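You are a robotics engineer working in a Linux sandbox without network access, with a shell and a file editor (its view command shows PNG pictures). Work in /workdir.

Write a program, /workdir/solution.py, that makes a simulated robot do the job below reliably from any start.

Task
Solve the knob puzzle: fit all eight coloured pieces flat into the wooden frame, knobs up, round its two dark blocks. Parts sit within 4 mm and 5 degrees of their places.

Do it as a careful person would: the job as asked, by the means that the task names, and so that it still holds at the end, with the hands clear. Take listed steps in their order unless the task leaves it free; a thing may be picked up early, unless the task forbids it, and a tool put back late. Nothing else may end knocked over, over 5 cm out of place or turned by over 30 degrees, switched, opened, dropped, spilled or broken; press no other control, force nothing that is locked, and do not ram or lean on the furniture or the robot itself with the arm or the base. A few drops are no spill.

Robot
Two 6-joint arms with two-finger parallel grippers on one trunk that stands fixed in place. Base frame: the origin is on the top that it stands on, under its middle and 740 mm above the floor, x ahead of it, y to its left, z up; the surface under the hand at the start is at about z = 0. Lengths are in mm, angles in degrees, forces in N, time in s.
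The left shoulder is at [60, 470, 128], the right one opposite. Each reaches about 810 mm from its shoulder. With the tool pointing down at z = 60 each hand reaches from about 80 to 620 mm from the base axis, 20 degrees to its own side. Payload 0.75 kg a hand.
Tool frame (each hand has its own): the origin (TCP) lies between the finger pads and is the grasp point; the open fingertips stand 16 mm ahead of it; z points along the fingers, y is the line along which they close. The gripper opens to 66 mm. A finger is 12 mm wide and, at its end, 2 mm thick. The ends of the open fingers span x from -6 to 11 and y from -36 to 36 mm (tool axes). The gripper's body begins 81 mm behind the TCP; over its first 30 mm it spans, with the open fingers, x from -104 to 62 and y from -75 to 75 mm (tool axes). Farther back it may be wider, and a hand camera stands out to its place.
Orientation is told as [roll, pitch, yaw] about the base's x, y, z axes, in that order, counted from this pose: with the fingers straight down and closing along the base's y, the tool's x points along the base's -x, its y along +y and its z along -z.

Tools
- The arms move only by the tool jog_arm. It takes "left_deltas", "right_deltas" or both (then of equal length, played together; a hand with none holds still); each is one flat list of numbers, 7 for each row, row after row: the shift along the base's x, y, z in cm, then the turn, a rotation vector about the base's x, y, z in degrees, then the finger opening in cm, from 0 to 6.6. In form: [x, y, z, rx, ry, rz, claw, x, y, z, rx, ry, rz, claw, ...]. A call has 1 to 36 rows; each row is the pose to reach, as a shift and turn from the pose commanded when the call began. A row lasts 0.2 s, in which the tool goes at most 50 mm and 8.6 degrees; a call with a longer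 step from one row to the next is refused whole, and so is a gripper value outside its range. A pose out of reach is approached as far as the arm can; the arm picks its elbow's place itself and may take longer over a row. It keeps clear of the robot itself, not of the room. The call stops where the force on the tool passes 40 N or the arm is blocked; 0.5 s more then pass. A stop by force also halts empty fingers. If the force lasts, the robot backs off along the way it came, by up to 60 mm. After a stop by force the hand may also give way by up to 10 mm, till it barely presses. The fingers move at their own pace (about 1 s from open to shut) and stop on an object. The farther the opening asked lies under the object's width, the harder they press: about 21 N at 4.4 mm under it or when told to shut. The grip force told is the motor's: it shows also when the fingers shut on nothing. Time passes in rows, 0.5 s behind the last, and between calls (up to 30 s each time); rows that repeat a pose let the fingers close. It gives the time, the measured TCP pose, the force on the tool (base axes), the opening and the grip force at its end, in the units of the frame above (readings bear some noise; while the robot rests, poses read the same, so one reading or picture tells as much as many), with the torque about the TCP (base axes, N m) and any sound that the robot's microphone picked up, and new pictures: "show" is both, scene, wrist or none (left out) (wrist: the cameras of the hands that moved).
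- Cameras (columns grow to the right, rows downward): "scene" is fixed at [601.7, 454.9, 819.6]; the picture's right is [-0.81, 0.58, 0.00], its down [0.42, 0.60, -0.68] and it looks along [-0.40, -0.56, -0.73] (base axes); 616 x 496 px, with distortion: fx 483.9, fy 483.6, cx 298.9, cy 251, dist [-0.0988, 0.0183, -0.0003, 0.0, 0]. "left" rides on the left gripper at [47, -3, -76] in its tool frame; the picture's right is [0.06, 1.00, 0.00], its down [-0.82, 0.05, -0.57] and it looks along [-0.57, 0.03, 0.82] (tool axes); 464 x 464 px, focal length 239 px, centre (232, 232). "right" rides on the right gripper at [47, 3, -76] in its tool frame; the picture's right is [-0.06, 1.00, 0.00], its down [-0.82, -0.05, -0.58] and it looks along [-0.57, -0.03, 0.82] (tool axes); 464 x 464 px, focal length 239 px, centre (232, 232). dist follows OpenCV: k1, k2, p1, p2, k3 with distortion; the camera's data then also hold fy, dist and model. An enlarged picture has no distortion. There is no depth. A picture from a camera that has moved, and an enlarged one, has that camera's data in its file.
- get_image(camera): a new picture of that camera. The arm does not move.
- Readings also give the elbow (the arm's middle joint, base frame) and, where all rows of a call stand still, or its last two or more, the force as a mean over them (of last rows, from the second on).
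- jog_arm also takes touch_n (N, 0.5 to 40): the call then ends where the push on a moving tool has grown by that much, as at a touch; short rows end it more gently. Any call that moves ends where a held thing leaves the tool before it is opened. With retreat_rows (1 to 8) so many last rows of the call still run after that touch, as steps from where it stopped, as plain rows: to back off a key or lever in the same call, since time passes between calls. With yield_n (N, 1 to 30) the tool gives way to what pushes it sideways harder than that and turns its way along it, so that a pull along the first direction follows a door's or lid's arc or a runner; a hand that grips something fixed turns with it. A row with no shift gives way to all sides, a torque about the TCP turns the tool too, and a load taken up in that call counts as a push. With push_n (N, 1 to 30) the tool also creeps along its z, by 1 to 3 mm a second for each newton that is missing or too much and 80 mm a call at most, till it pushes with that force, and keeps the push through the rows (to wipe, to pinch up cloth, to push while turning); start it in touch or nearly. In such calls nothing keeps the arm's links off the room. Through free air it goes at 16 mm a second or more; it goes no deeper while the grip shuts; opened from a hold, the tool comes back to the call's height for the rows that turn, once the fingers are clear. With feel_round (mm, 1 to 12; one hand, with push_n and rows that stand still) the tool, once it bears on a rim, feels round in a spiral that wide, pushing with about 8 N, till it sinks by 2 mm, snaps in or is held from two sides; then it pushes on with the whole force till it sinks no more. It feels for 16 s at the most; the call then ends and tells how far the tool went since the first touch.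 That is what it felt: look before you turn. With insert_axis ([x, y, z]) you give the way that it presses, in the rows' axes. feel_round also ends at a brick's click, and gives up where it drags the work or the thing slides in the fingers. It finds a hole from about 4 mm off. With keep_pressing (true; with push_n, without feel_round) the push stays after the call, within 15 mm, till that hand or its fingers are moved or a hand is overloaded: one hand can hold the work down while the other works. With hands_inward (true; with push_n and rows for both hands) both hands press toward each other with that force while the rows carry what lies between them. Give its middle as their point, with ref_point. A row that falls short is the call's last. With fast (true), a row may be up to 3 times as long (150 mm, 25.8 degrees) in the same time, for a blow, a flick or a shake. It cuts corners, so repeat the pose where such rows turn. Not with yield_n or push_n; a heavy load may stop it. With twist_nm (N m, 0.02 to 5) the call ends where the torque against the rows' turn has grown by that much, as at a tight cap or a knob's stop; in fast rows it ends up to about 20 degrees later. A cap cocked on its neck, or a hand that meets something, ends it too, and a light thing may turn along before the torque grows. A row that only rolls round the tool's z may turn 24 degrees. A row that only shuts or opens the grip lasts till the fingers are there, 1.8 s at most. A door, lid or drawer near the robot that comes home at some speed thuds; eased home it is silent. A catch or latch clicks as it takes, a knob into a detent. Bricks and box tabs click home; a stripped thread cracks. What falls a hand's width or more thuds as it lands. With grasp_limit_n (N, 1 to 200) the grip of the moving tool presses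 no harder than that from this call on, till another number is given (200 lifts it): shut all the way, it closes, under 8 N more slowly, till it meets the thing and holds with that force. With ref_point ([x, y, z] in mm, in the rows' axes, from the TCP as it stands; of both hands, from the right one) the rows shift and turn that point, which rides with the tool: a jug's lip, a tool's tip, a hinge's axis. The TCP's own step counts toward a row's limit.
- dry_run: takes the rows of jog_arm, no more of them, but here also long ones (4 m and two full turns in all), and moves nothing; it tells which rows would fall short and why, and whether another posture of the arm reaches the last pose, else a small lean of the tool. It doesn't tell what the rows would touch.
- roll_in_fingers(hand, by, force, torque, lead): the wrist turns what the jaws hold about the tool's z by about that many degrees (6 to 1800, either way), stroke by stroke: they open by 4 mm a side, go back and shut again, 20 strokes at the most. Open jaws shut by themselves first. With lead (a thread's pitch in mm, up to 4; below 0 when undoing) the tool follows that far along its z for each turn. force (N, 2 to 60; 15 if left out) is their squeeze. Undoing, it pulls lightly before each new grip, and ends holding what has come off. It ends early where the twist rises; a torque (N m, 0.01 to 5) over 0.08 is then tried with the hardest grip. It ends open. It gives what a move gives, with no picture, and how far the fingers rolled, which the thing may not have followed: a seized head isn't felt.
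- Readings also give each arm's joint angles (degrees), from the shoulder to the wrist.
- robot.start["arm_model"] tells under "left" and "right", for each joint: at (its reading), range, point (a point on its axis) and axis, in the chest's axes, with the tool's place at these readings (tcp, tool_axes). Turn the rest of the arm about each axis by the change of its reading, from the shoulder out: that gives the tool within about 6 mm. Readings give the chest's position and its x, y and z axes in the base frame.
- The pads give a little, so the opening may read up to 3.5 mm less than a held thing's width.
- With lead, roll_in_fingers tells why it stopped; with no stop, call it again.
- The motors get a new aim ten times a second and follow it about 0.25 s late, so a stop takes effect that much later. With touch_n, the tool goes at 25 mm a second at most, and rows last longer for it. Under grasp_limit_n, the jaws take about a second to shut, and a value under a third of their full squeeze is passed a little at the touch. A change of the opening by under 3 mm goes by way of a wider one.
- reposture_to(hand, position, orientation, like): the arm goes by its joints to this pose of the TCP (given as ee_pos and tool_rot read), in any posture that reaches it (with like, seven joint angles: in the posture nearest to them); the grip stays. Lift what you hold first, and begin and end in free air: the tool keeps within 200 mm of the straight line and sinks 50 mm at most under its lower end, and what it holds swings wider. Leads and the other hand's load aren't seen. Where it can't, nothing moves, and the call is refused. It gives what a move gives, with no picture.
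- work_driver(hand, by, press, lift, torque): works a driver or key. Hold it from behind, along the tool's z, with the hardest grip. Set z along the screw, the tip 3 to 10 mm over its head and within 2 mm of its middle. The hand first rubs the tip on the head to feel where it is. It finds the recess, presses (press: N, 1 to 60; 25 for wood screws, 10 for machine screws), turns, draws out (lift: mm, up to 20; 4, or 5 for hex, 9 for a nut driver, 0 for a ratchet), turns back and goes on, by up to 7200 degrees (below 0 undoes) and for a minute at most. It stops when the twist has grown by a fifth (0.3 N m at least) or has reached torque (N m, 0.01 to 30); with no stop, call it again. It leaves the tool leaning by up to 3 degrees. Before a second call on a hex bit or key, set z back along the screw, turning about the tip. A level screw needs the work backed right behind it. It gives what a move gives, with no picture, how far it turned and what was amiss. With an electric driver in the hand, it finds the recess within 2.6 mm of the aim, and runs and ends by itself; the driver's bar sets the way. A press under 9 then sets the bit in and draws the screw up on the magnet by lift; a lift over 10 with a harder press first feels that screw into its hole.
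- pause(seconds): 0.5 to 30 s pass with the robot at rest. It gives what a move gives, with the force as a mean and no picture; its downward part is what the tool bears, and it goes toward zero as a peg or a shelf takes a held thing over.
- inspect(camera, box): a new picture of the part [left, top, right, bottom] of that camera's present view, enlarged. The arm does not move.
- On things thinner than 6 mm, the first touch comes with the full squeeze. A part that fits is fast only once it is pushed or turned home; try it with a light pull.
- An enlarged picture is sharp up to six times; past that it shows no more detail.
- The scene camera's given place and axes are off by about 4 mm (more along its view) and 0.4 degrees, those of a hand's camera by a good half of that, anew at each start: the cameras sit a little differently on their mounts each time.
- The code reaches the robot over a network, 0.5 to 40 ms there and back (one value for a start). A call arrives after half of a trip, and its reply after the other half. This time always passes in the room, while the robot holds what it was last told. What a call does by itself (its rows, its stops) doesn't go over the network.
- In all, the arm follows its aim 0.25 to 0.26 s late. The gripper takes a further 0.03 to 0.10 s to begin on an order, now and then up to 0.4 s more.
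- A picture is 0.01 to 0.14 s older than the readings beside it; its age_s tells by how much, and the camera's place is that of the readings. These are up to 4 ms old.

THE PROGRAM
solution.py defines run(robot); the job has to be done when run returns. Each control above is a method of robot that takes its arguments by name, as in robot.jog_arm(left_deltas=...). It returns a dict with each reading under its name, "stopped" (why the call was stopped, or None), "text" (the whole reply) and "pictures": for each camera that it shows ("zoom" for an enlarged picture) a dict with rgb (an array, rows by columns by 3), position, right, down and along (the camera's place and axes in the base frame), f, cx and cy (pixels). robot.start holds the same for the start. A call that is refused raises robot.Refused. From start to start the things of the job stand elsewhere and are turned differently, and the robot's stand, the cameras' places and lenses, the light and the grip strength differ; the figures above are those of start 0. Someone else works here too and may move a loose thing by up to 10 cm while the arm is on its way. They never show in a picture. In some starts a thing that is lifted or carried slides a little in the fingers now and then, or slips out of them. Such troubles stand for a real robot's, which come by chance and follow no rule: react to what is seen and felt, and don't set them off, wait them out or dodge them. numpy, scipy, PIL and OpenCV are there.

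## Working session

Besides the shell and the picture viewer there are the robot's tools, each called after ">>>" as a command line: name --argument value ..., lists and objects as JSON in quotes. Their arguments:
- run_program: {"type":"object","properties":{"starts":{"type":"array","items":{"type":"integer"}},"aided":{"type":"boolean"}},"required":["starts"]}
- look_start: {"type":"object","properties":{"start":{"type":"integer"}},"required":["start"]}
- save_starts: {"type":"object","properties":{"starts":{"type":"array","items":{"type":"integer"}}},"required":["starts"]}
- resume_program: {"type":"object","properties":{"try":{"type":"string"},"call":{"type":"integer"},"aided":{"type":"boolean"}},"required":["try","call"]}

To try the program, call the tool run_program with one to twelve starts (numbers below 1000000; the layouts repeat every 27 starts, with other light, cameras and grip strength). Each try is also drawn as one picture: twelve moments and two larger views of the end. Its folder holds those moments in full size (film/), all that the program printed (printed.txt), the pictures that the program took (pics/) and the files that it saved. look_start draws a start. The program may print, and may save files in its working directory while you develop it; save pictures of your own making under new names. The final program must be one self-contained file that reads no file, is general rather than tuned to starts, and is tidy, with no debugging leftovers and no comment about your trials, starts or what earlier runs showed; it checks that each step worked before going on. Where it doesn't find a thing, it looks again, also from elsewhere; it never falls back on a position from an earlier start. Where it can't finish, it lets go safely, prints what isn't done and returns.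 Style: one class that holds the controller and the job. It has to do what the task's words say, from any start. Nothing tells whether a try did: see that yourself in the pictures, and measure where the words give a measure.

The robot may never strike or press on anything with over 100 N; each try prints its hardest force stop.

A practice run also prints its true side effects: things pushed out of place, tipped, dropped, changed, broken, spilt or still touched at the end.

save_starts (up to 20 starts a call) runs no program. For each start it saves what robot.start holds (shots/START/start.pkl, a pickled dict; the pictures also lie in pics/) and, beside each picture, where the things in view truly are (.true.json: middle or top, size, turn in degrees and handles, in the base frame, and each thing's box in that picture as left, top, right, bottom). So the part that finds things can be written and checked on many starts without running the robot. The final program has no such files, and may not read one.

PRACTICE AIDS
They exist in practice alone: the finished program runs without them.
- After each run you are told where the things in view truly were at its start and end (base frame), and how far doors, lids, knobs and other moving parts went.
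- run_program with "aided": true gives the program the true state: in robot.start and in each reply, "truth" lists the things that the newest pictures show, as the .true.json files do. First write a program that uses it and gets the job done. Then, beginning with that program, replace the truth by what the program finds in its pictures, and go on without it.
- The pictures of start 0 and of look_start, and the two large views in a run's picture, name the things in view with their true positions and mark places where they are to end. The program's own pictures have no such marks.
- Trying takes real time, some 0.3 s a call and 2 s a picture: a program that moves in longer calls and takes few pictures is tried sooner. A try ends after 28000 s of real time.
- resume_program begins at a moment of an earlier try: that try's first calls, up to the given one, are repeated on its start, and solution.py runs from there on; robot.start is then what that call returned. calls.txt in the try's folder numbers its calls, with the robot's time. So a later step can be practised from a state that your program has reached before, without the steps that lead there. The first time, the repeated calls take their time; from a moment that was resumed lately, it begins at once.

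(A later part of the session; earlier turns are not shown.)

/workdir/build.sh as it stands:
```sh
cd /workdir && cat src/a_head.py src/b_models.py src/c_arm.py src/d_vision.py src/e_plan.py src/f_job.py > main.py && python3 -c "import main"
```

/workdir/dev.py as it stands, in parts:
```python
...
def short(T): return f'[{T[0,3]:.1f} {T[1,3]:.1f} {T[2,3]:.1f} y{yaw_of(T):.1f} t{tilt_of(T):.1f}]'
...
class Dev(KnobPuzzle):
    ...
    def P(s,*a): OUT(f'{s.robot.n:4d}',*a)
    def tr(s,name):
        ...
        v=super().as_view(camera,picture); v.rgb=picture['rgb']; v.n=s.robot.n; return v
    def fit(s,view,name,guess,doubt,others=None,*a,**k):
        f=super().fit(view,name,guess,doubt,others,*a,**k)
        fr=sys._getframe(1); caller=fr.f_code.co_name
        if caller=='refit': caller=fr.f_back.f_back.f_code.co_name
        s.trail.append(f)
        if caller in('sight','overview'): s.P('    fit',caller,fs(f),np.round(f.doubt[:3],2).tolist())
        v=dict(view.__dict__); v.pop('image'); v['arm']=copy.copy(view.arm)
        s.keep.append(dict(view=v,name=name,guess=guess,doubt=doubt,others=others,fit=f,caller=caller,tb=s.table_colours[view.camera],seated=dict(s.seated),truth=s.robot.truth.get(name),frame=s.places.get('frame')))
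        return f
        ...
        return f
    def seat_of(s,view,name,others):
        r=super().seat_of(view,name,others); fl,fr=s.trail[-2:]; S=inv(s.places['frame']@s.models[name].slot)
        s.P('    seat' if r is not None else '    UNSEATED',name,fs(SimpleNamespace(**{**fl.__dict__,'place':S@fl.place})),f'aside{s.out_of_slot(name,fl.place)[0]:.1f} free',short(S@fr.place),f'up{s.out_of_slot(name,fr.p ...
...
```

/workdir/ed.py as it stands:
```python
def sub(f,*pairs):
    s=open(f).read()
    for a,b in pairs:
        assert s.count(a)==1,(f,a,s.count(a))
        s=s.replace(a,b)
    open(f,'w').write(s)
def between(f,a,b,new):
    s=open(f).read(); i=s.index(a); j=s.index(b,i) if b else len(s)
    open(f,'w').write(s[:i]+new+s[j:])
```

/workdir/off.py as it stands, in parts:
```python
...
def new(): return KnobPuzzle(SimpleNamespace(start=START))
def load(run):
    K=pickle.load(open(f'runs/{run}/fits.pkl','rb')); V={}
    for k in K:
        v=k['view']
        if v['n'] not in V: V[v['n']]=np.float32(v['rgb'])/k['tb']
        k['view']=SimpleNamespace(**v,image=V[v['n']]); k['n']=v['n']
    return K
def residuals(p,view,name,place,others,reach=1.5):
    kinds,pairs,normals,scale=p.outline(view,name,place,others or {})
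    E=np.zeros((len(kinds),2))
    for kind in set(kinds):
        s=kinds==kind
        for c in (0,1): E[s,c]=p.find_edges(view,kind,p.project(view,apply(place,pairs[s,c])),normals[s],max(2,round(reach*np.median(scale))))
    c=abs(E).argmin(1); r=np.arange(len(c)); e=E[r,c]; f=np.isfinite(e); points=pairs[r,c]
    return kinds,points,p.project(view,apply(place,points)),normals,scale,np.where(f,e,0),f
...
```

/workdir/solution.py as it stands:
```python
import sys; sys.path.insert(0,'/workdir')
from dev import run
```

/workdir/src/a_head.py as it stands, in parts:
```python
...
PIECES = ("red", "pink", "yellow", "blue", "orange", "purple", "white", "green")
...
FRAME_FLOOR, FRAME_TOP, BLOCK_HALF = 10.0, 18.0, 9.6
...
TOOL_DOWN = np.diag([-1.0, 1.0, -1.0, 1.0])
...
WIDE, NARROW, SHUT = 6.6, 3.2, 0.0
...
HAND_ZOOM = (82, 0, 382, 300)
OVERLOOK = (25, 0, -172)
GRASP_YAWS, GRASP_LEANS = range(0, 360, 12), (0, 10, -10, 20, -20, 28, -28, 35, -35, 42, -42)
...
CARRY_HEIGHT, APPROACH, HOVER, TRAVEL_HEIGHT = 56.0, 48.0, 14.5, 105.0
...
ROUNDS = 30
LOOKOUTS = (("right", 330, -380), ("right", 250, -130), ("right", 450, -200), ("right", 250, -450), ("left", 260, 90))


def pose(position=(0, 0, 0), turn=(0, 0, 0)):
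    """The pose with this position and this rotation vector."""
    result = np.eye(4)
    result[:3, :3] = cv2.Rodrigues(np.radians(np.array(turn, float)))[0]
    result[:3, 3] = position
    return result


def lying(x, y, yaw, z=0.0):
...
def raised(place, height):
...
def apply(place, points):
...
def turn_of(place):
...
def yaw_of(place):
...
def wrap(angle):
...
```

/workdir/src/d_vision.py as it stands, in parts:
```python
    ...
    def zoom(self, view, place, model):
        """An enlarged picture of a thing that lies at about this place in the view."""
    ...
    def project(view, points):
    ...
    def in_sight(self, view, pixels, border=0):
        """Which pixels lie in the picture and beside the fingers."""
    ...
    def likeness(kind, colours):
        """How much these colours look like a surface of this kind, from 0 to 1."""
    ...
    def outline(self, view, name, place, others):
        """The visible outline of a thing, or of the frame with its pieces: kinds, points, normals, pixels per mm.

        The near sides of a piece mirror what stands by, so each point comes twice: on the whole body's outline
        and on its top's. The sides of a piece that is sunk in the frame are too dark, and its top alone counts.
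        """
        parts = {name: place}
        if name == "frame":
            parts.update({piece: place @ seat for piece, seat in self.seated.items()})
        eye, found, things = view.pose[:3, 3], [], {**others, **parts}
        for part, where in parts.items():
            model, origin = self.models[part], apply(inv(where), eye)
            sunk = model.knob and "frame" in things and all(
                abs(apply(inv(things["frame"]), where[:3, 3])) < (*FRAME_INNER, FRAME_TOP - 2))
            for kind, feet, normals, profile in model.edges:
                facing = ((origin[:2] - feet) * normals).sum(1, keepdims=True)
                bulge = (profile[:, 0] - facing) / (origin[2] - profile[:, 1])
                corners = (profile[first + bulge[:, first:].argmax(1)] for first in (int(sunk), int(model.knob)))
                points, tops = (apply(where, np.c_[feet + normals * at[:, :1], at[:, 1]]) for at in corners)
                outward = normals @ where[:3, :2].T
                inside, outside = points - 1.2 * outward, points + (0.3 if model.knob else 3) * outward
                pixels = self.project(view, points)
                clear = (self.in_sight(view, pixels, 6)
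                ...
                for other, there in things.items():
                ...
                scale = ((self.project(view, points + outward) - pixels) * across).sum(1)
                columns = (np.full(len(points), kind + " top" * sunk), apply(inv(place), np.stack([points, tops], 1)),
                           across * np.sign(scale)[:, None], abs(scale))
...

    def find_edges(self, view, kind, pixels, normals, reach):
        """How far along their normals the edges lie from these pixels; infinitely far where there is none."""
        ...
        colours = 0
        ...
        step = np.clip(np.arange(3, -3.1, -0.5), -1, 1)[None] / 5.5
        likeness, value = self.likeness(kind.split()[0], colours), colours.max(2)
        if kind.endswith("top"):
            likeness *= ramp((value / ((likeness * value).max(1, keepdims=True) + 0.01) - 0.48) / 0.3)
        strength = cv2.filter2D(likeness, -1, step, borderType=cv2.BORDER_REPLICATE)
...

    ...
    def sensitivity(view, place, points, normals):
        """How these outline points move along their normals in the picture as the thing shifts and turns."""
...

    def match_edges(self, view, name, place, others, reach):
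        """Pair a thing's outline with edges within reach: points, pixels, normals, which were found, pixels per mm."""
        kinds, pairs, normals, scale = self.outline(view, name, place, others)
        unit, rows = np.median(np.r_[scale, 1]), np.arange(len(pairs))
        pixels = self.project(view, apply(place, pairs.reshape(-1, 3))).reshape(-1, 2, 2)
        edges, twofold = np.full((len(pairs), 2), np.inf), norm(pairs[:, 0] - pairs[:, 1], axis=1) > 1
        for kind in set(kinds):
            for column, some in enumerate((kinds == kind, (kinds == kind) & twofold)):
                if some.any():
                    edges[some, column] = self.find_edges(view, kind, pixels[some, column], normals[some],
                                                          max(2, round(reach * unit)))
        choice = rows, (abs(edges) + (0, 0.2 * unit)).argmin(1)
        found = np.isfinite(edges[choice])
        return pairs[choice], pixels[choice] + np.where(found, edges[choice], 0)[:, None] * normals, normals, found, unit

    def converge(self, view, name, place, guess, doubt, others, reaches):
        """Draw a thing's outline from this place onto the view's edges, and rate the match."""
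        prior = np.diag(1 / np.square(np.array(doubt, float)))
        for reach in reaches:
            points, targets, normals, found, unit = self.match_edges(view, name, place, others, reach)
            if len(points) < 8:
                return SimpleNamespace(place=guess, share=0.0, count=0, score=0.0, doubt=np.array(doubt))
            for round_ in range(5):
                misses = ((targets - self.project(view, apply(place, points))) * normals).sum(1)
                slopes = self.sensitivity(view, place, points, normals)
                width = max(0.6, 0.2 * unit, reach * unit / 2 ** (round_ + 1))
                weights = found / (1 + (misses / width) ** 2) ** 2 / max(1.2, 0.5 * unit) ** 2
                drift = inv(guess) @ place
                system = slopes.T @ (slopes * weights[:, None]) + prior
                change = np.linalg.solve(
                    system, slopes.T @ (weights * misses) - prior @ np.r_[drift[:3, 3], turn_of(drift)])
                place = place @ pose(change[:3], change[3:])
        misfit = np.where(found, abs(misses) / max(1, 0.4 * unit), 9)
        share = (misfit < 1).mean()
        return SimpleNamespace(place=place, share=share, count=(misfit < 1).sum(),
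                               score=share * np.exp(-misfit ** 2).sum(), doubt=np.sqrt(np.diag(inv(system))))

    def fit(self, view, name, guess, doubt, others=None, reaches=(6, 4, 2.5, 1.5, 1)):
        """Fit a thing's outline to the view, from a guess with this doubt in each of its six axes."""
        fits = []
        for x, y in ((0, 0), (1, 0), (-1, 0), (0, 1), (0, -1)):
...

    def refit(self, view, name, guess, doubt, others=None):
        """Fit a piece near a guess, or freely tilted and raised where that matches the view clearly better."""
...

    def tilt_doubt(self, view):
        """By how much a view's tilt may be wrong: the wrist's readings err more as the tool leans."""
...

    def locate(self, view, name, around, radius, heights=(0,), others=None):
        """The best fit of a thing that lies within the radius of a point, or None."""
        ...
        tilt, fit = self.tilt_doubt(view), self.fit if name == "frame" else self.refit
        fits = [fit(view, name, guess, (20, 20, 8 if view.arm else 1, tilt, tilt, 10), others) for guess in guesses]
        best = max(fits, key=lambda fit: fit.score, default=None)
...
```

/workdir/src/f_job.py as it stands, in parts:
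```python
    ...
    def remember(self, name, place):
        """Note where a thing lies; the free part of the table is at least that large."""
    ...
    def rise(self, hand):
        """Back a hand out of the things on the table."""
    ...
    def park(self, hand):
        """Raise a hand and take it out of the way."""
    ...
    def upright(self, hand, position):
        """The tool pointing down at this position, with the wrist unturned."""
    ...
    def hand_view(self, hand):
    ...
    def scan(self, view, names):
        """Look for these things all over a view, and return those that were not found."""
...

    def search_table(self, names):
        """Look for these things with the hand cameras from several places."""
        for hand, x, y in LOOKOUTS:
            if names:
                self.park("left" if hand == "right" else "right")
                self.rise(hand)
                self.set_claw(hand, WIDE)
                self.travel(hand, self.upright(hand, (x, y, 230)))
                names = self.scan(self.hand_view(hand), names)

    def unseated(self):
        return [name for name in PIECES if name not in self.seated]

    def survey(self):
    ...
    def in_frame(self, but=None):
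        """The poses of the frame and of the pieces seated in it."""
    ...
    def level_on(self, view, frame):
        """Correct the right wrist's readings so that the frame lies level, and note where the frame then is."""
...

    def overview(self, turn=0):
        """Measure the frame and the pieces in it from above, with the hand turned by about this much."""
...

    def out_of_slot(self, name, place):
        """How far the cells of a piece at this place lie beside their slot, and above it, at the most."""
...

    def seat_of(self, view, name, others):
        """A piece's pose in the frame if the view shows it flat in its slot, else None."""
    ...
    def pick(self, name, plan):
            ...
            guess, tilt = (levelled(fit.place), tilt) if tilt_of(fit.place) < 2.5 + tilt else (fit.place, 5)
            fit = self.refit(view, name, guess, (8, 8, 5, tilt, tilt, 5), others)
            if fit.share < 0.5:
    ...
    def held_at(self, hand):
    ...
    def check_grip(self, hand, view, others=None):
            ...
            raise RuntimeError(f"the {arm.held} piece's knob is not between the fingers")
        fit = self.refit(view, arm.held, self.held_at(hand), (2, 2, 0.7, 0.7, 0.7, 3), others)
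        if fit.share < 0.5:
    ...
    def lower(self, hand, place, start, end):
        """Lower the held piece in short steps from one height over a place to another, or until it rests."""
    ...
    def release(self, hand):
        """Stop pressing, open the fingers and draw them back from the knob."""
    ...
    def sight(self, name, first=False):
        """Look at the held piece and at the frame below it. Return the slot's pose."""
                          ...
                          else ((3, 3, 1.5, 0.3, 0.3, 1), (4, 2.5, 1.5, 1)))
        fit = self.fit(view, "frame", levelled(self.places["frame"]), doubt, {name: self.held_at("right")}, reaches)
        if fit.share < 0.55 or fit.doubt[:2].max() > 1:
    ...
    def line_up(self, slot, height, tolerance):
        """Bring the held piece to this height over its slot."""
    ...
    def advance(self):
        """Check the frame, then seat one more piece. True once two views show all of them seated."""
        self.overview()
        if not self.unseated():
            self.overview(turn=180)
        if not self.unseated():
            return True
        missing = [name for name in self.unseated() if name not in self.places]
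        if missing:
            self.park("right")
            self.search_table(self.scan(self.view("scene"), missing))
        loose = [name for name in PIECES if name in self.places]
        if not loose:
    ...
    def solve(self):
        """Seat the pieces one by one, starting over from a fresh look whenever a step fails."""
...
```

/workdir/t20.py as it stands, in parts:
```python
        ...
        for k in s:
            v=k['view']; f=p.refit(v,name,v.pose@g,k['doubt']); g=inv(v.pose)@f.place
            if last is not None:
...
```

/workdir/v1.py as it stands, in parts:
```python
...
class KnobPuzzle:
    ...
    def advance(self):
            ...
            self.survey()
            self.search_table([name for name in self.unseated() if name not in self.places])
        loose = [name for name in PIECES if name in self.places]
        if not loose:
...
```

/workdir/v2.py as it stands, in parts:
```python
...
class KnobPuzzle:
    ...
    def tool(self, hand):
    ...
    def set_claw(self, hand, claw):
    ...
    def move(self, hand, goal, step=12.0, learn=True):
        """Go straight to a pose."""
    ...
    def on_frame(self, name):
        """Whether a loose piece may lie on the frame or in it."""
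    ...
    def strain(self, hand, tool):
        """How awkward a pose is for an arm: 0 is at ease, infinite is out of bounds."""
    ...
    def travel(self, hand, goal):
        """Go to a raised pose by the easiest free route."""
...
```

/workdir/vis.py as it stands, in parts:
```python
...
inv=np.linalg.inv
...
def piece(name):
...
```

View /workdir/pics/m.png

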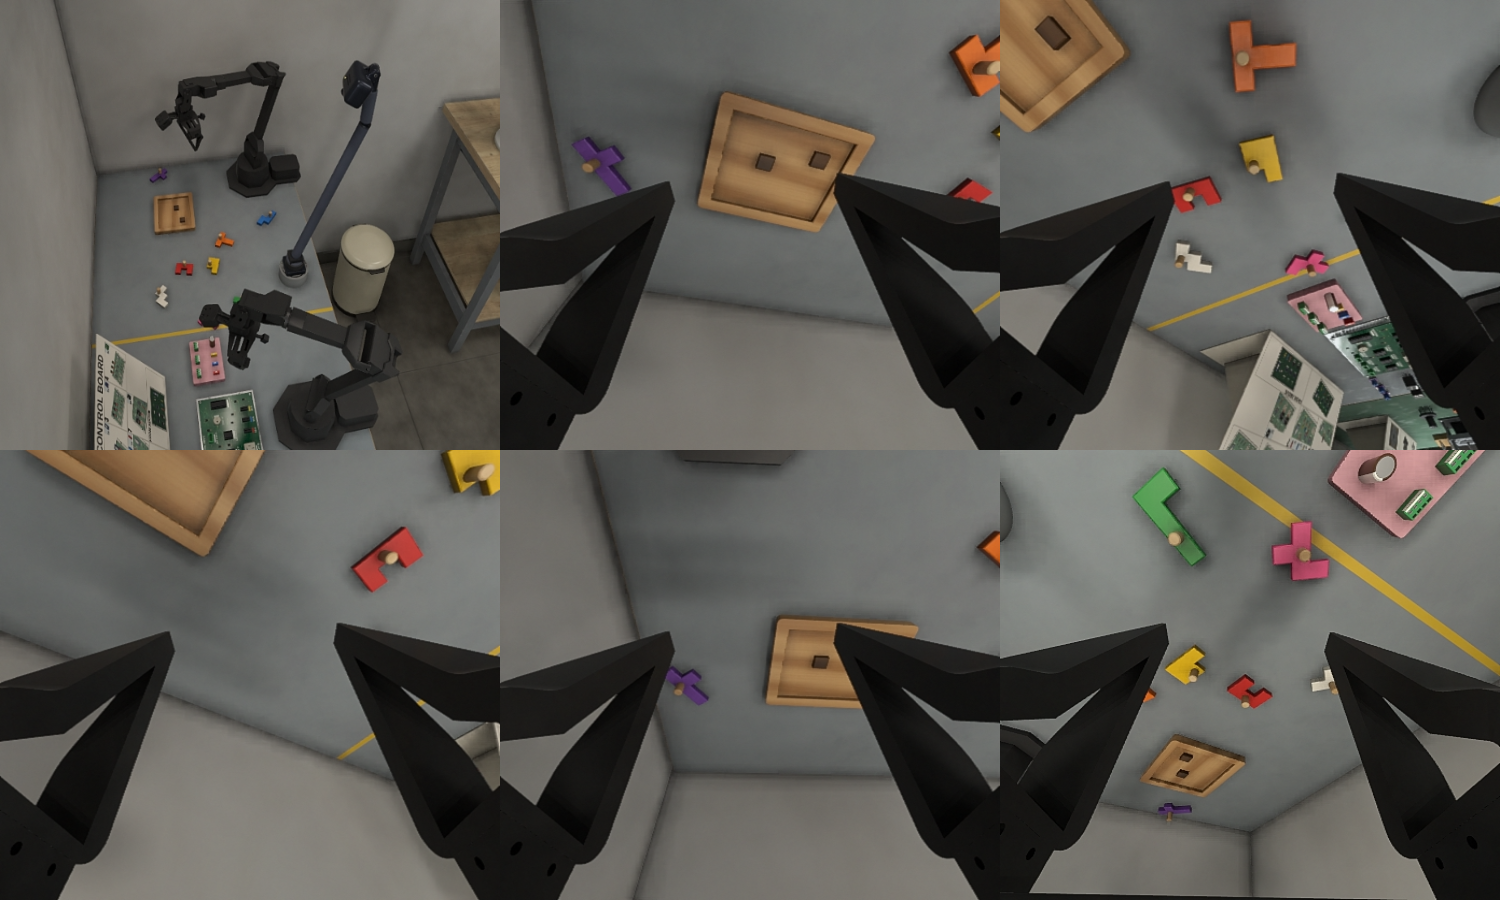

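```bash
cd /workdir && python3 - <<'EOF'
from ed import *
sub('src/d_vision.py',
('''        and on its top's. The sides of a piece that is sunk in the frame are too dark, and its top alone counts.
''','''        and on its top's. Pieces that are sunk in the frame, among dark gaps, form kinds of their own.
'''),
('''                corners = (profile[first + bulge[:, first:].argmax(1)] for first in (int(sunk), int(model.knob)))
                points, tops = (apply(where, np.c_[feet + normals * at[:, :1], at[:, 1]]) for at in corners)
                outward = normals @ where[:3, :2].T
''','''                corners = (profile[first + bulge[:, first:].argmax(1)] for first in (0, int(model.knob)))
                pairs = np.stack([apply(where, np.c_[feet + normals * at[:, :1], at[:, 1]]) for at in corners], 1)
                points, outward = pairs[:, int(sunk)], normals @ where[:3, :2].T
'''),
('''kind + " top" * sunk), apply(inv(place), np.stack([points, tops], 1)),''','''"sunk " * sunk + kind), apply(inv(place), pairs),'''),
('''self.likeness(kind.split()[0], colours), colours.max(2)
        if kind.endswith("top"):''','''self.likeness(kind.split()[-1], colours), colours.max(2)
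        if kind.startswith("sunk"):'''),
('''        if kind.endswith("top"):
            window = likeness''','''        if kind.startswith("sunk"):
            window = likeness'''))
between('src/d_vision.py','    def match_edges(self','    def refit(self','''    def match_edges(self, view, name, place, others, reach):
        """Pair a thing's outline with the view's edges that lie within reach of it."""
        kinds, pairs, normals, scale = self.outline(view, name, place, others)
        unit, twofold = np.median(np.r_[scale, 1]), norm(pairs[:, 0] - pairs[:, 1], axis=1) > 1
        pixels = self.project(view, apply(place, pairs.reshape(-1, 3))).reshape(-1, 2, 2)
        edges, slack = np.full((len(pairs), 2), np.inf), np.zeros(len(pairs))
        for kind in set(kinds):
            slack[kinds == kind] = max(1, 0.4 * unit) * (1.7 if kind.startswith("sunk") else 1)
            for column, some in enumerate((kinds == kind, (kinds == kind) & twofold)):
                if some.any():
                    edges[some, column] = self.find_edges(view, kind, pixels[some, column], normals[some],
                                                          max(2, round(reach * unit)))
        choice = np.arange(len(pairs)), (abs(edges) + (0, 0.2 * unit)).argmin(1)
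        found = np.isfinite(edges[choice])
        return SimpleNamespace(view=view, points=pairs[choice], normals=normals, found=found, slack=slack, unit=unit,
                               targets=pixels[choice] + np.where(found, edges[choice], 0)[:, None] * normals)

    def converge(self, views, name, place, guess, doubt, others, reaches):
        """Draw a thing's outline from this place onto the edges in the views, and rate the match."""
        prior = np.diag(1 / np.square(np.array(doubt, float)))
        for reach in reaches:
            matches = [self.match_edges(view, name, place, others, reach) for view in views]
            if sum(len(match.points) for match in matches) < 8:
                return SimpleNamespace(place=guess, share=0.0, count=0, score=0.0, doubt=np.array(doubt))
            for width in reach / 2.0 ** np.arange(1, 6):
                drift = inv(guess) @ place
                system, pull, misfit = prior, -prior @ np.r_[drift[:3, 3], turn_of(drift)], []
                for match in matches:
                    pixels = self.project(match.view, apply(place, match.points))
                    misses = ((match.targets - pixels) * match.normals).sum(1)
                    slopes = self.sensitivity(match.view, place, match.points, match.normals)
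                    spread = np.maximum(0.6 * match.slack, width * match.unit)
                    weights = match.found / (1 + (misses / spread) ** 2) ** 2 / (1.2 * match.slack) ** 2
                    system, pull = system + slopes.T @ (slopes * weights[:, None]), pull + slopes.T @ (weights * misses)
                    misfit = np.r_[misfit, np.where(match.found, abs(misses) / match.slack, 9)]
                change = np.linalg.solve(system, pull)
                place = place @ pose(change[:3], change[3:])
        share = (misfit < 1).mean()
        return SimpleNamespace(place=place, share=share, count=(misfit < 1).sum(),
                               score=share * np.exp(-misfit ** 2).sum(), doubt=np.sqrt(np.diag(inv(system))))

    def fit(self, views, name, guess, doubt, others=None, reaches=(6, 4, 2.5, 1.5, 1)):
        """Fit a thing's outline to the views, from a guess with this doubt in each of its six axes."""
        fits = []
        for x, y in ((0, 0), (1, 0), (-1, 0), (0, 1), (0, -1)):
            start = guess @ pose(0.7 * reaches[0] * np.array([x, y, 0]))
            fits.append(self.converge(views, name, start, guess, doubt, others or {}, reaches))
            if fits[-1].share > 0.9:
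                break
        return max(fits, key=lambda fit: fit.score)

''')
between('src/d_vision.py','    def refit(self','    def tilt_doubt','''    def refit(self, views, name, guess, doubt, others=None):
        """Fit a piece near a guess, or freely tilted and raised where that matches clearly better."""
        near = self.fit(views, name, guess, doubt, others)
        free = self.fit(views, name, guess, np.maximum(doubt, (6, 6, 8, 8, 8, 10)), others, (10, 6, 4, 2.5, 1.5, 1))
        return free if free.score > 1.3 * near.score + 3 else near

''')
sub('src/d_vision.py',('fits = [fit(view, name, guess, (20','fits = [fit([view], name, guess, (20'))
between('src/f_job.py','    def search_table(self','    def unseated','''    def search_table(self, names):
        """Look for these things from several places, with the hand cameras and past the moved arms."""
        for hand, x, y in LOOKOUTS:
            if names:
                self.park("left" if hand == "right" else "right")
                self.rise(hand)
                self.set_claw(hand, WIDE)
                self.travel(hand, self.upright(hand, (x, y, 250)))
                names = self.scan(self.view("scene"), names)
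            if names:
                names = self.scan(self.hand_view(hand), names)

''')
between('src/f_job.py','    def overview(self','    def out_of_slot','''    def frame_view(self):
        """An enlarged view of the frame from the right hand, which also corrects that wrist's readings."""
        arm, frame, view = self.arms["right"], self.places["frame"], self.hand_view("right")
        fit = self.locate(view, "frame", frame[:2, 3], 130)
        if not fit or norm((fit.place - frame)[:2, 3]) > 40:
            raise RuntimeError("the frame is not where it was")
        view = self.zoom(view, fit.place, self.models["frame"])
        fit = self.fit([view], "frame", fit.place, (5, 5, 5, 2, 2, 2), reaches=(3, 2, 1))
        spin = wrap(yaw_of(frame) - yaw_of(fit.place))
        if arm.tilt_doubt > 1 and abs(spin) < 10:
            arm.spin -= spin
        arm.tilt_doubt = 0.6
        self.level_on(view, fit.place)
        return view

    def overview(self):
        """Measure the frame and the pieces in it from two places above it."""
        self.park("left")
        self.rise("right")
        self.set_claw("right", WIDE)
        now, options = yaw_of(self.tool("right") @ TOOL_DOWN), []
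        for turn, lean in itertools.product(range(-180, 180, 20), (0, 12, -12, 24, -24)):
            middle = lying(*self.places["frame"][:2, 3], now + turn) @ pose(turn=(0, lean, 0)) @ TOOL_DOWN
            stops = [middle @ pose(offset) for offset in OVERLOOKS]
            options.append((abs(lean) / 10 + abs(turn) / 200 + max(self.strain("right", stop) for stop in stops), stops))
        views, from_frame = [], []
        for stop in min(options, key=lambda option: option[0])[1]:
            self.travel("right", stop)
            views.append(self.frame_view())
            from_frame.append(inv(self.places["frame"]) @ views[-1].pose)
        for view, camera in zip(views, from_frame):
            view.pose = self.places["frame"] @ camera
        self.audit(views)

''')
between('src/f_job.py','    def seat_of(self','    # ---','''    def seat_of(self, views, name):
        """A piece's pose in the frame if the views show it flat in its slot, else None."""
        frame, others = self.places["frame"], self.in_frame(but=name)
        flat = self.fit(views, name, frame @ self.models[name].slot, (2, 2, 0.05, 0.05, 0.05, 2), others, (3, 2, 1))
        free = self.fit(views, name, flat.place, (4, 4, 6, 6, 6, 3), others, (4, 3, 2, 1))
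        lifted = self.out_of_slot(name, free.place)[1] > 3.5 and free.score > 1.2 * flat.score
        if flat.share > 0.55 and self.out_of_slot(name, flat.place)[0] < 3.2 and not lifted:
            return inv(frame) @ flat.place
        return None

    def audit(self, views):
        """Tell from views of the frame which pieces are seated, and where others lie on it."""
        doubtful = [name for name in PIECES if name not in self.places or self.on_frame(name)]
        seats = {name: self.seat_of(views, name) for name in doubtful}
        self.seated = {name: seat for name, seat in seats.items() if seat is not None}
        self.places = {name: place for name, place in self.places.items() if name not in doubtful}
        for view, name in itertools.product(views, doubtful):
            if name not in self.seated and name not in self.places:
                fit = self.locate(view, name, self.places["frame"][:2, 3], 110, (FRAME_FLOOR, 22), self.in_frame())
                if fit:
                    self.remember(name, fit.place)

''')
sub('src/f_job.py',
('fit = self.refit(view, name, guess, (8','fit = self.refit([view], name, guess, (8'),
('fit = self.refit(view, arm.held,','fit = self.refit([view], arm.held,'),
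('fit = self.fit(view, "frame", levelled','fit = self.fit([view], "frame", levelled'),
('''        """Check the frame, then seat one more piece. True once two views show all of them seated."""
        self.overview()
        if not self.unseated():
            self.overview(turn=180)
''','''        """Check the frame, then seat one more piece. True once all of them are seen to be seated."""
        self.overview()
'''),
('''        missing = [name for name in self.unseated() if name not in self.places]
        if missing:
            self.park("right")
            self.search_table(self.scan(self.view("scene"), missing))
''','''        self.search_table([name for name in self.unseated() if name not in self.places])
'''))
sub('src/a_head.py',('OVERLOOK = (25, 0, -172)','OVERLOOKS = ((25, -50, -172), (25, 50, -172))'))
sub('dev.py',
('''    def fit(s,view,name,guess,doubt,others=None,*a,**k):
        f=super().fit(view,name,guess,doubt,others,*a,**k)''','''    def fit(s,views,name,guess,doubt,others=None,*a,**k):
        f=super().fit(views,name,guess,doubt,others,*a,**k); view=views[-1]'''),
("if caller in('sight','overview'):","if caller in('sight','frame_view'):"),
('''        v=dict(view.__dict__); v.pop('image'); v['arm']=copy.copy(view.arm)
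        s.keep.append(dict(view=v,''','''        vs=[{**{a:b for a,b in v.__dict__.items() if a!='image'},'arm':copy.copy(v.arm)} for v in views]
        s.keep.append(dict(view=vs[-1],views=vs,'''),
('''    def seat_of(s,view,name,others):
        r=super().seat_of(view,name,others);''','''    def seat_of(s,view,name):
        r=super().seat_of(view,name);'''))
between('off.py','def load','def residuals','''def load(run):
    K=pickle.load(open(f'runs/{run}/fits.pkl','rb')); V={}
    for k in K:
        vs=k.get('views',[k['view']]); k['views']=[]
        for v in vs:
            if v['n'] not in V: V[v['n']]=np.float32(v['rgb'])/k['tb']
            k['views'].append(SimpleNamespace(**v,image=V[v['n']]))
        k['view']=k['views'][-1]; k['n']=k['view'].n
    return K
''')
sub('t20.py',('f=p.refit(v,name','f=p.refit([v],name'))
EOF
sh build.sh; python3 t20.py "[(0,0,0)]"
cat > t15.py <<'EOF'
from off import *
import sys
p=new(); R=[]; N=[]
for run in sys.argv[1:]:
    K=[k for k in load(run) if k['caller']=='seat_of' and k['doubt'][2]<1 and k['truth'] and k['truth']['foot_top_z'][0]==10]
    for k in K:
        v,n=k['views'],k['name']; p.places['frame']=k['frame']
        fl=p.fit(v,n,k['guess'],k['doubt'],k['others'],(3,2,1)); fr=p.fit(v,n,fl.place,(4,4,6,6,6,3),k['others'],(4,3,2,1))
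        R.append((fl.share,fl.count,fr.score/(fl.score+1e-9),p.out_of_slot(n,fl.place)[0],p.out_of_slot(n,fr.place)[1])); N.append((run,k['n'],n))
R=np.array(R); print(len(R),'share,count,ratio,aside,up'); print(np.percentile(R,[0,1,10,50,90,99,100],axis=0))
for r,n in zip(R,N):
    if r[0]<.7 or (r[2]>1.15 and r[4]>3): print(n,r)
EOF
python3 t15.py 020_start{4,5,7,9,13,10}
cat > t24.py <<'EOF'
from off import *
import sys
p=new(); xs=np.arange(20,660,10); ys=np.arange(-560,180,10); X,Y=np.meshgrid(xs,ys); tot=0*X
for hand,x,y in eval(sys.argv[1]):
    a=p.arms[hand]; tool=p.upright(hand,(x,y,250)); v=SimpleNamespace(arm=a,opening=66,pose=tool@a.mount,size=np.array([464,464]),focal=np.full(2,240.),centre=np.full(2,232.))
    ok=sum(p.in_sight(v,p.project(v,np.c_[X.ravel()+dx,Y.ravel()+dy,0*X.ravel()]))*1 for dx,dy in((25,0),(-25,0),(0,25),(0,-25)))==4
    ok&=norm(np.c_[X.ravel(),Y.ravel()]-(x,y),axis=1)<330
    tot=tot+ok.reshape(X.shape); print(hand,x,y,p.strain(hand,tool))
for j in range(0,len(ys),3): print(f'{ys[j]:5d}',''.join(str(t) if t else '.' for t in tot[j]))
EOF
python3 t24.py '(("right", 200, -150), ("left", 250, 110), ("right", 400, -300), ("right", 260, -420), ("left", 430, 60), ("right", 130, -270), ("right", 470,-440), ("right", 400,-130))'
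```

```text
(0, 0, 0) 174 [0.16 0.26 0.42 0.55 0.86] [0.09 0.18 0.3  0.39] [0.83 0.85 0.89 0.98]
275 share,count,ratio,aside,up
[[ 0.84 67.    0.84  0.05 -3.19]
 [ 0.87 67.    0.89  0.12 -2.55]
 [ 0.98 74.4   0.98  0.34 -1.26]
 [ 1.   88.    1.02  0.68  0.35]
 [ 1.   93.    1.08  1.14  2.16]
 [ 1.   96.    1.16  1.59  3.29]
 [ 1.   96.    1.22  1.9   3.94]]
('020_start13', 128, 'pink') [ 0.85 79.    1.21  0.92  3.11]
right 200 -150 0.0
left 250 110 0.0
right 400 -300 inf
right 260 -420 0.5159201436716709
left 430 60 inf
right 130 -270 inf
right 470 -440 inf
right 400 -130 inf
 -560 ....................111111111111111...11111111111111............
 -530 ...................11111111111111.....111111222222222211111111..
 -500 ..................111111111111111111..12222222222222222222221111
 -470 ..................1111111111111111111133333222222222222221111111
 -440 .................11111111111111111112233333333333333333111111111
 -410 .................11111111222222111122233333333333333222221111111
 -380 ................112222222222222222222233333333333222222221111111
 -350 ...........1111122222222222222223333333333333333333221111.....11
 -320 ....1111111111122222222222222212333333444433344444333333........
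 -290 1111111111111112222222222221123333333333334444444443333222222211
 -260 1111111111111122222222233331122222222234444333333333222222222222
 -230 1111111111111222233333322222222222222344444444433333222232222111
 -200 1111111111112223333333332243222333433333334444444443323322222211
 -170 11...12222222222222333333444343444444434322222233334322222222222
 -140 1111111122222222222222245544455543333322222221112222132222222222
 -110 1122211112222222222222234476555444333222222222222222222111122222
  -80 1122222211222222222222345556555544443222222322222222222222111111
  -50 1122222222211222222224455555555554443332333222222222222222222111
  -20 1122222111112212222334555555554555442333322222222222222222222211
   10 1122111111111222223344444555544444432222222222222222222222211111
   40 .111111111111122223334433333444433333211111222222222222221111111
   70 ..11111111111111111222333333332333332211111111222222221111111111
  100 .......1111111111111122333333222223332221111111112222222111111..
  130 ............1111111111223332222222221222221111111111222222211...
  160 .................11111122222221111111111222222222222222211111111
```

```bash
cd /workdir && python3 - <<'EOF'
from ed import *
between('src/a_head.py','LOOKOUTS =','\n\n\ndef pose','''LOOKOUTS = (("right", 200, -150), ("left", 250, 110), ("right", 400, -300),
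            ("right", 260, -410), ("left", 400, 60), ("right", 140, -260))''')
sub('src/f_job.py',('''            if names:
                self.park("left" if hand == "right" else "right")
                self.rise(hand)
                self.set_claw(hand, WIDE)
                self.travel(hand, self.upright(hand, (x, y, 250)))
                names = self.scan(self.view("scene"), names)
            if names:
                names = self.scan(self.hand_view(hand), names)
''','''            goal = self.upright(hand, (x, y, 250))
            if names and np.isfinite(self.strain(hand, goal)):
                self.park("left" if hand == "right" else "right")
                self.rise(hand)
                self.set_claw(hand, WIDE)
                self.travel(hand, goal)
                names = self.scan(self.hand_view(hand), self.scan(self.view("scene"), names))
'''))
EOF
sh build.sh; cat > sab.py <<'EOF'
from dev import *
import dev,random
class Sab(Dev):
    done=set()
    def insert(s,name):
        if name in s.done or len(s.done)>=6 or not s.seated: return super().insert(name)
        s.done.add(name); rng=random.Random(str(s.robot.start['right_ee_pos'])+name); arm=s.arms['right']
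        mode=('small','mid','drop','small','mid','big')[len(s.done)-1]; a=rng.uniform(0,6.28)
        s.travel("right", raised(s.places["frame"] @ s.models[name].slot, APPROACH) @ inv(arm.grip))
        if mode=='drop':
            s.P('SABOTAGE drop',name); s.move('right',pose((15*np.cos(a),15*np.sin(a),0))@s.tool('right')); s.set_claw('right',2.0); s.set_claw('right',SHUT); return super().insert(name)
        s.line_up(s.sight(name, first=True), APPROACH - 8, 1.2); s.line_up(s.sight(name), HOVER + 5, 1.0)
        r={'small':2.2,'mid':4,'big':8}[mode]; off=lying(r*np.cos(a),r*np.sin(a),rng.uniform(-1,1)*r)
        slot=s.sight(name)@off; s.line_up(slot,HOVER,.5); s.lower('right',slot,HOVER,-1.5); sl=s.sight(name)
        s.P('SABOTAGE',mode,name,short(off),'aside %.1f up %.1f'%s.out_of_slot(name,s.held_at('right')),s.tr(name))
        s.release('right'); s.seated[name]=s.models[name].slot
def run(robot): dev.run(robot,Sab)
EOF
printf "import sys; sys.path.insert(0,'/workdir')\nfrom sab import run\n" > solution.py
```

```text
(no output)
```

>>> run_program --starts '[1,14,19,24]' --aided true

```text
start 1: the program ran to its end; ended at 1199 s after 866 calls; force stops 0; side effects: none; picture: runs/021_start1/film.png
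truly, at the start (base frame, mm): wooden puzzle frame middle [191.0, -211.0, 9.0], turned 90.0 degrees; red puzzle piece middle [475.0, -17.0, 16.0], turned 68.0 degrees; blue puzzle piece middle [420.0, -450.0, 16.0], turned 63.0 degrees; yellow puzzle piece middle [516.0, -262.0, 16.0], turned -87.0 degrees; green puzzle piece middle [403.0, -113.0, 16.0], turned 1.0 degrees; orange puzzle piece middle [338.0, -244.0, 16.0], turned 158.0 degrees; pink puzzle piece middle [546.0, -138.0, 16.0], turned 108.0 degrees; purple puzzle piece middle [242.0, -506.0, 16.0], turned -26.0 degrees; white puzzle piece middle [251.0, 107.0, 16.0], turned -164.0 degrees; control board leaflet middle [614.0, 490.0, 133.0], turned -90.0 degrees; red fuse middle [361.0, 303.0, 19.0], turned -90.0 degrees; green terminal block middle [413.0, 297.0, 20.0], turned -90.0 degrees; purple stepper driver middle [415.0, 649.0, 12.0], turned -180.0 degrees; blue fuse middle [361.0, 275.0, 19.0], turned -90.0 degrees; green terminal block middle [413.0, 255.0, 20.0], turned -90.0 degrees; black relay middle [335.0, 680.0, 18.0], turned -96.0 degrees
truly, at the end (base frame, mm): wooden puzzle frame middle [191.0, -210.0, 9.0], turned 90.0 degrees; red puzzle piece middle [232.0, -170.0, 26.0], turned 90.0 degrees; blue puzzle piece middle [171.0, -199.0, 26.0], turned 89.0 degrees; yellow puzzle piece middle [161.0, -159.0, 26.0], turned 90.0 degrees; green puzzle piece middle [231.0, -241.0, 26.0], turned 90.0 degrees; orange puzzle piece middle [161.0, -229.0, 26.0], turned 90.0 degrees; pink puzzle piece middle [202.0, -170.0, 26.0], turned 90.0 degrees; purple puzzle piece middle [171.0, -259.0, 26.0], turned 89.0 degrees; white puzzle piece middle [201.0, -229.0, 26.0], turned 90.0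 degrees; red fuse middle [361.0, 303.0, 19.0], turned -90.0 degrees; blue fuse middle [361.0, 275.0, 19.0], turned -90.0 degrees; yellow fuse middle [361.0, 247.0, 19.0], turned -90.0 degrees; green terminal block middle [413.0, 297.0, 20.0], turned -90.0 degrees; brown capacitor middle [361.0, 211.0, 29.0], turned -90.0 degrees; pink parts holder middle [385.0, 255.0, 8.0], turned -90.0 degrees; green terminal block middle [413.0, 255.0, 20.0], turned -90.0 degrees
Looking again, since the purple piece was lost from sight.
Looking again, since the green piece's knob is not between the fingers.
All eight pieces are seated.
seated 8 calls 866

start 14: the program ran to its end; ended at 1542 s after 1551 calls; force stops 0; side effects: none; picture: runs/021_start14/film.png
truly, at the start (base frame, mm): wooden puzzle frame middle [403.0, -288.0, 9.0], turned -36.0 degrees; red puzzle piece middle [359.0, -35.0, 16.0], turned -88.0 degrees; blue puzzle piece middle [80.0, -279.0, 16.0], turned 88.0 degrees; yellow puzzle piece middle [328.0, -610.0, 16.0], turned 10.0 degrees; green puzzle piece middle [179.0, -137.0, 16.0], turned -110.0 degrees; orange puzzle piece middle [236.0, -523.0, 16.0], turned 157.0 degrees; pink puzzle piece middle [136.0, 16.0, 16.0], turned -161.0 degrees; purple puzzle piece middle [144.0, -581.0, 16.0], turned -3.0 degrees; white puzzle piece middle [235.0, 6.0, 16.0], turned -39.0 degrees; control board leaflet middle [514.0, 390.0, 133.0], turned -90.0 degrees; purple stepper driver middle [315.0, 549.0, 12.0], turned -180.0 degrees; purple stepper driver middle [315.0, 607.0, 12.0], turned 95.0 degrees; purple stepper driver middle [315.0, 665.0, 12.0], turned -86.0 degrees; pink parts holder middle [285.0, 155.0, 8.0],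 turned -90.0 degrees; green terminal block middle [313.0, 113.0, 20.0], turned -90.0 degrees; brown capacitor middle [261.0, 111.0, 29.0], turned -90.0 degrees
truly, at the end (base frame, mm): wooden puzzle frame middle [403.0, -288.0, 9.0], turned -36.0 degrees; red puzzle piece middle [412.0, -344.0, 26.0], turned -36.0 degrees; blue puzzle piece middle [424.0, -277.0, 26.0], turned -36.0 degrees; yellow puzzle piece middle [461.0, -293.0, 26.0], turned -36.0 degrees; green puzzle piece middle [356.0, -302.0, 26.0], turned -35.0 degrees; orange puzzle piece middle [405.0, -251.0, 26.0], turned -36.0 degrees; pink puzzle piece middle [429.0, -320.0, 26.0], turned -36.0 degrees; purple puzzle piece middle [144.0, -581.0, 16.0], turned -3.0 degrees; white puzzle piece middle [382.0, -283.0, 26.0], turned -36.0 degrees; red fuse middle [261.0, 203.0, 19.0], turned -90.0 degrees; green terminal block middle [313.0, 197.0, 20.0], turned -90.0 degrees; purple stepper driver middle [315.0, 549.0, 12.0], turned -180.0 degrees; blue fuse middle [261.0, 175.0, 19.0], turned -90.0 degrees; control board leaflet middle [514.0, 390.0, 133.0], turned -90.0 degrees; yellow fuse middle [261.0, 147.0, 19.0], turned -90.0 degrees; green terminal block middle [313.0, 155.0, 20.0], turned -90.0 degrees
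Looking again, since the blue piece's knob is not between the fingers.
Looking again, since the purple piece is out of reach.
Looking again, since the purple piece is out of reach.
Looking again, since the purple piece is out of reach.
Looking again, since the purple piece is out of reach.
Looking again, since the purple piece is out of reach.
Looking again, since the purple piece is out of reach.
Looking again, since the purple piece is out of reach.
Looking again, since the purple piece is out of reach.
Looking again, since the purple piece is out of reach.
Looking again, since the purple piece is out of reach.
Looking again, since the purple piece is out of reach.
Looking again, since the purple piece is out of reach.
Looking again, since the purple piece is out of reach.
Looking again, since the purple piece is out of reach.
Looking again, since the purple piece is out of reach.
Looking again, since the purple piece is out of reach.
Looking again, since the purple piece is out of reach.
Looking again, since the purple piece is out of reach.
Not done: seating purple.
seated 7 calls 1551

start 19: the program ran to its end; ended at 1259 s after 894 calls; force stops 0; side effects: none; picture: runs/021_start19/film.png
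truly, at the start (base frame, mm): wooden puzzle frame middle [369.0, -71.0, 9.0], turned 86.0 degrees; red puzzle piece middle [196.0, -48.0, 16.0], turned 128.0 degrees; blue puzzle piece middle [270.0, -505.0, 16.0], turned -151.0 degrees; yellow puzzle piece middle [16.0, -181.0, 16.0], turned 15.0 degrees; green puzzle piece middle [274.0, 116.0, 16.0], turned -176.0 degrees; orange puzzle piece middle [213.0, -360.0, 16.0], turned -155.0 degrees; pink puzzle piece middle [212.0, -178.0, 16.0], turned -143.0 degrees; purple puzzle piece middle [395.0, -308.0, 16.0], turned -163.0 degrees; white puzzle piece middle [392.0, 145.0, 16.0], turned 148.0 degrees; green terminal block middle [313.0, 213.0, 20.0], turned -90.0 degrees; brown capacitor middle [261.0, 211.0, 29.0], turned -90.0 degrees; green terminal block middle [313.0, 255.0, 20.0], turned -90.0 degrees; yellow fuse middle [261.0, 247.0, 19.0], turned -90.0 degrees; pink parts holder middle [285.0, 255.0, 8.0], turned -90.0 degrees; blue fuse middle [261.0, 275.0, 19.0], turned -90.0 degrees; green terminal block middle [313.0, 297.0, 20.0], turned -90.0 degrees
truly, at the end (base frame, mm): wooden puzzle frame middle [368.0, -71.0, 9.0], turned 85.0 degrees; red puzzle piece middle [412.0, -34.0, 26.0], turned 85.0 degrees; blue puzzle piece middle [349.0, -59.0, 26.0], turned 85.0 degrees; yellow puzzle piece middle [342.0, -19.0, 26.0], turned 86.0 degrees; green puzzle piece middle [406.0, -104.0, 26.0], turned 85.0 degrees; orange puzzle piece middle [337.0, -87.0, 26.0], turned 85.0 degrees; pink puzzle piece middle [382.0, -32.0, 26.0], turned 85.0 degrees; purple puzzle piece middle [344.0, -120.0, 26.0], turned 86.0 degrees; white puzzle piece middle [376.0, -91.0, 26.0], turned 86.0 degrees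; red fuse middle [261.0, 303.0, 19.0], turned -90.0 degrees; blue fuse middle [261.0, 275.0, 19.0], turned -90.0 degrees; green terminal block middle [313.0, 297.0, 20.0], turned -90.0 degrees; yellow fuse middle [261.0, 247.0, 19.0], turned -90.0 degrees; green terminal block middle [313.0, 255.0, 20.0], turned -90.0 degrees; pink parts holder middle [285.0, 255.0, 8.0], turned -90.0 degrees; brown capacitor middle [261.0, 211.0, 29.0], turned -90.0 degrees
Looking again, since the blue piece's knob is not between the fingers.
All eight pieces are seated.
seated 8 calls 894

start 24: the program ran to its end; ended at 3299 s after 2748 calls; force stops 4, the hardest at 46 N; side effects: none; picture: runs/021_start24/film.png
truly, at the start (base frame, mm): wooden puzzle frame middle [388.0, -200.0, 9.0], turned -90.0 degrees; red puzzle piece middle [232.0, -152.0, 16.0], turned -137.0 degrees; blue puzzle piece middle [231.0, -403.0, 16.0], turned 145.0 degrees; yellow puzzle piece middle [438.0, -342.0, 16.0], turned 85.0 degrees; green puzzle piece middle [246.0, 18.0, 16.0], turned 19.0 degrees; orange puzzle piece middle [525.0, -366.0, 16.0], turned -4.0 degrees; pink puzzle piece middle [556.0, -257.0, 16.0], turned -158.0 degrees; purple puzzle piece middle [303.0, -506.0, 16.0], turned 166.0 degrees; white puzzle piece middle [530.0, -151.0, 16.0], turned -57.0 degrees; control board leaflet middle [614.0, 490.0, 133.0], turned -90.0 degrees; red fuse middle [361.0, 303.0, 19.0], turned -90.0 degrees; green terminal block middle [413.0, 297.0, 20.0], turned -90.0 degrees; purple stepper driver middle [415.0, 649.0, 12.0], turned -180.0 degrees; blue fuse middle [361.0, 275.0, 19.0], turned -90.0 degrees; green terminal block middle [413.0, 255.0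, 20.0], turned -90.0 degrees; black relay middle [335.0, 680.0, 18.0], turned -96.0 degrees
truly, at the end (base frame, mm): wooden puzzle frame middle [334.0, -65.0, 9.0], turned -70.0 degrees; red puzzle piece middle [310.0, -117.0, 26.0], turned -70.0 degrees; blue puzzle piece middle [356.0, -67.0, 26.0], turned -70.0 degrees; yellow puzzle piece middle [380.0, -101.0, 26.0], turned -70.0 degrees; green puzzle piece middle [252.0, -41.0, 20.0], turned 12.0 degrees; orange puzzle piece middle [511.0, -351.0, 16.0], turned -1.0 degrees; pink puzzle piece middle [338.0, -106.0, 26.0], turned -70.0 degrees; purple puzzle piece middle [335.0, -11.0, 26.0], turned -71.0 degrees; white puzzle piece middle [123.0, -121.0, 16.0], turned -60.0 degrees; red fuse middle [361.0, 303.0, 19.0], turned -90.0 degrees; blue fuse middle [361.0, 275.0, 19.0], turned -90.0 degrees; yellow fuse middle [361.0, 247.0, 19.0], turned -90.0 degrees; green terminal block middle [413.0, 297.0, 20.0], turned -90.0 degrees; brown capacitor middle [361.0, 211.0, 29.0], turned -90.0 degrees; pink parts holder middle [385.0, 255.0, 8.0], turned -90.0 degrees; green terminal block middle [413.0, 255.0, 20.0], turned -90.0 degrees
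Looking again, since the blue piece's knob is not between the fingers.
Looking again, since the orange piece is not seen in the fingers.
Looking again, since the orange piece is not seen in the fingers.
Looking again, since the blue piece is not where it was.
Looking again, since the blue piece is not where it was.
Looking again, since the blue piece is not where it was.
Looking again, since the right arm was stopped: stopped in row 3 (right hand): the force on the tool passed its limit at 40 N (the readings are from after the stop); the commanded pose is now the measured one.
Looking again, since the orange piece does not go in.
Looking again, since the right arm was stopped: stopped in row 4 (right hand): the force on the tool passed its limit at 40 N (the readings are from after the stop); the commanded pose is now the measured one.
Looking again, since the white piece is not seen in the fingers.
Looking again, since the right arm was stopped: stopped in row 3 (right hand): the force on the tool passed its limit at 46 N (the readings are from after the stop); the commanded pose is now the measured one.
Looking again, since the green piece is not where it was.
Looking again, since the blue piece is not where it was.
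Looking again, since the orange piece does not go in.
Looking again, since the blue piece is not where it was.
Looking again, since the white piece does not go in.
Looking again, since the right arm was stopped: stopped in row 3 (right hand): the force on the tool passed its limit at 42 N (the readings are from after the stop); the commanded pose is now the measured one.
Looking again, since the green piece's knob is not between the fingers.
Looking again, since the green piece is not where it was.
Looking again, since the green piece was lost from sight.
Not done: seating orange, seating white, seating green.
seated 5 calls 2748
```

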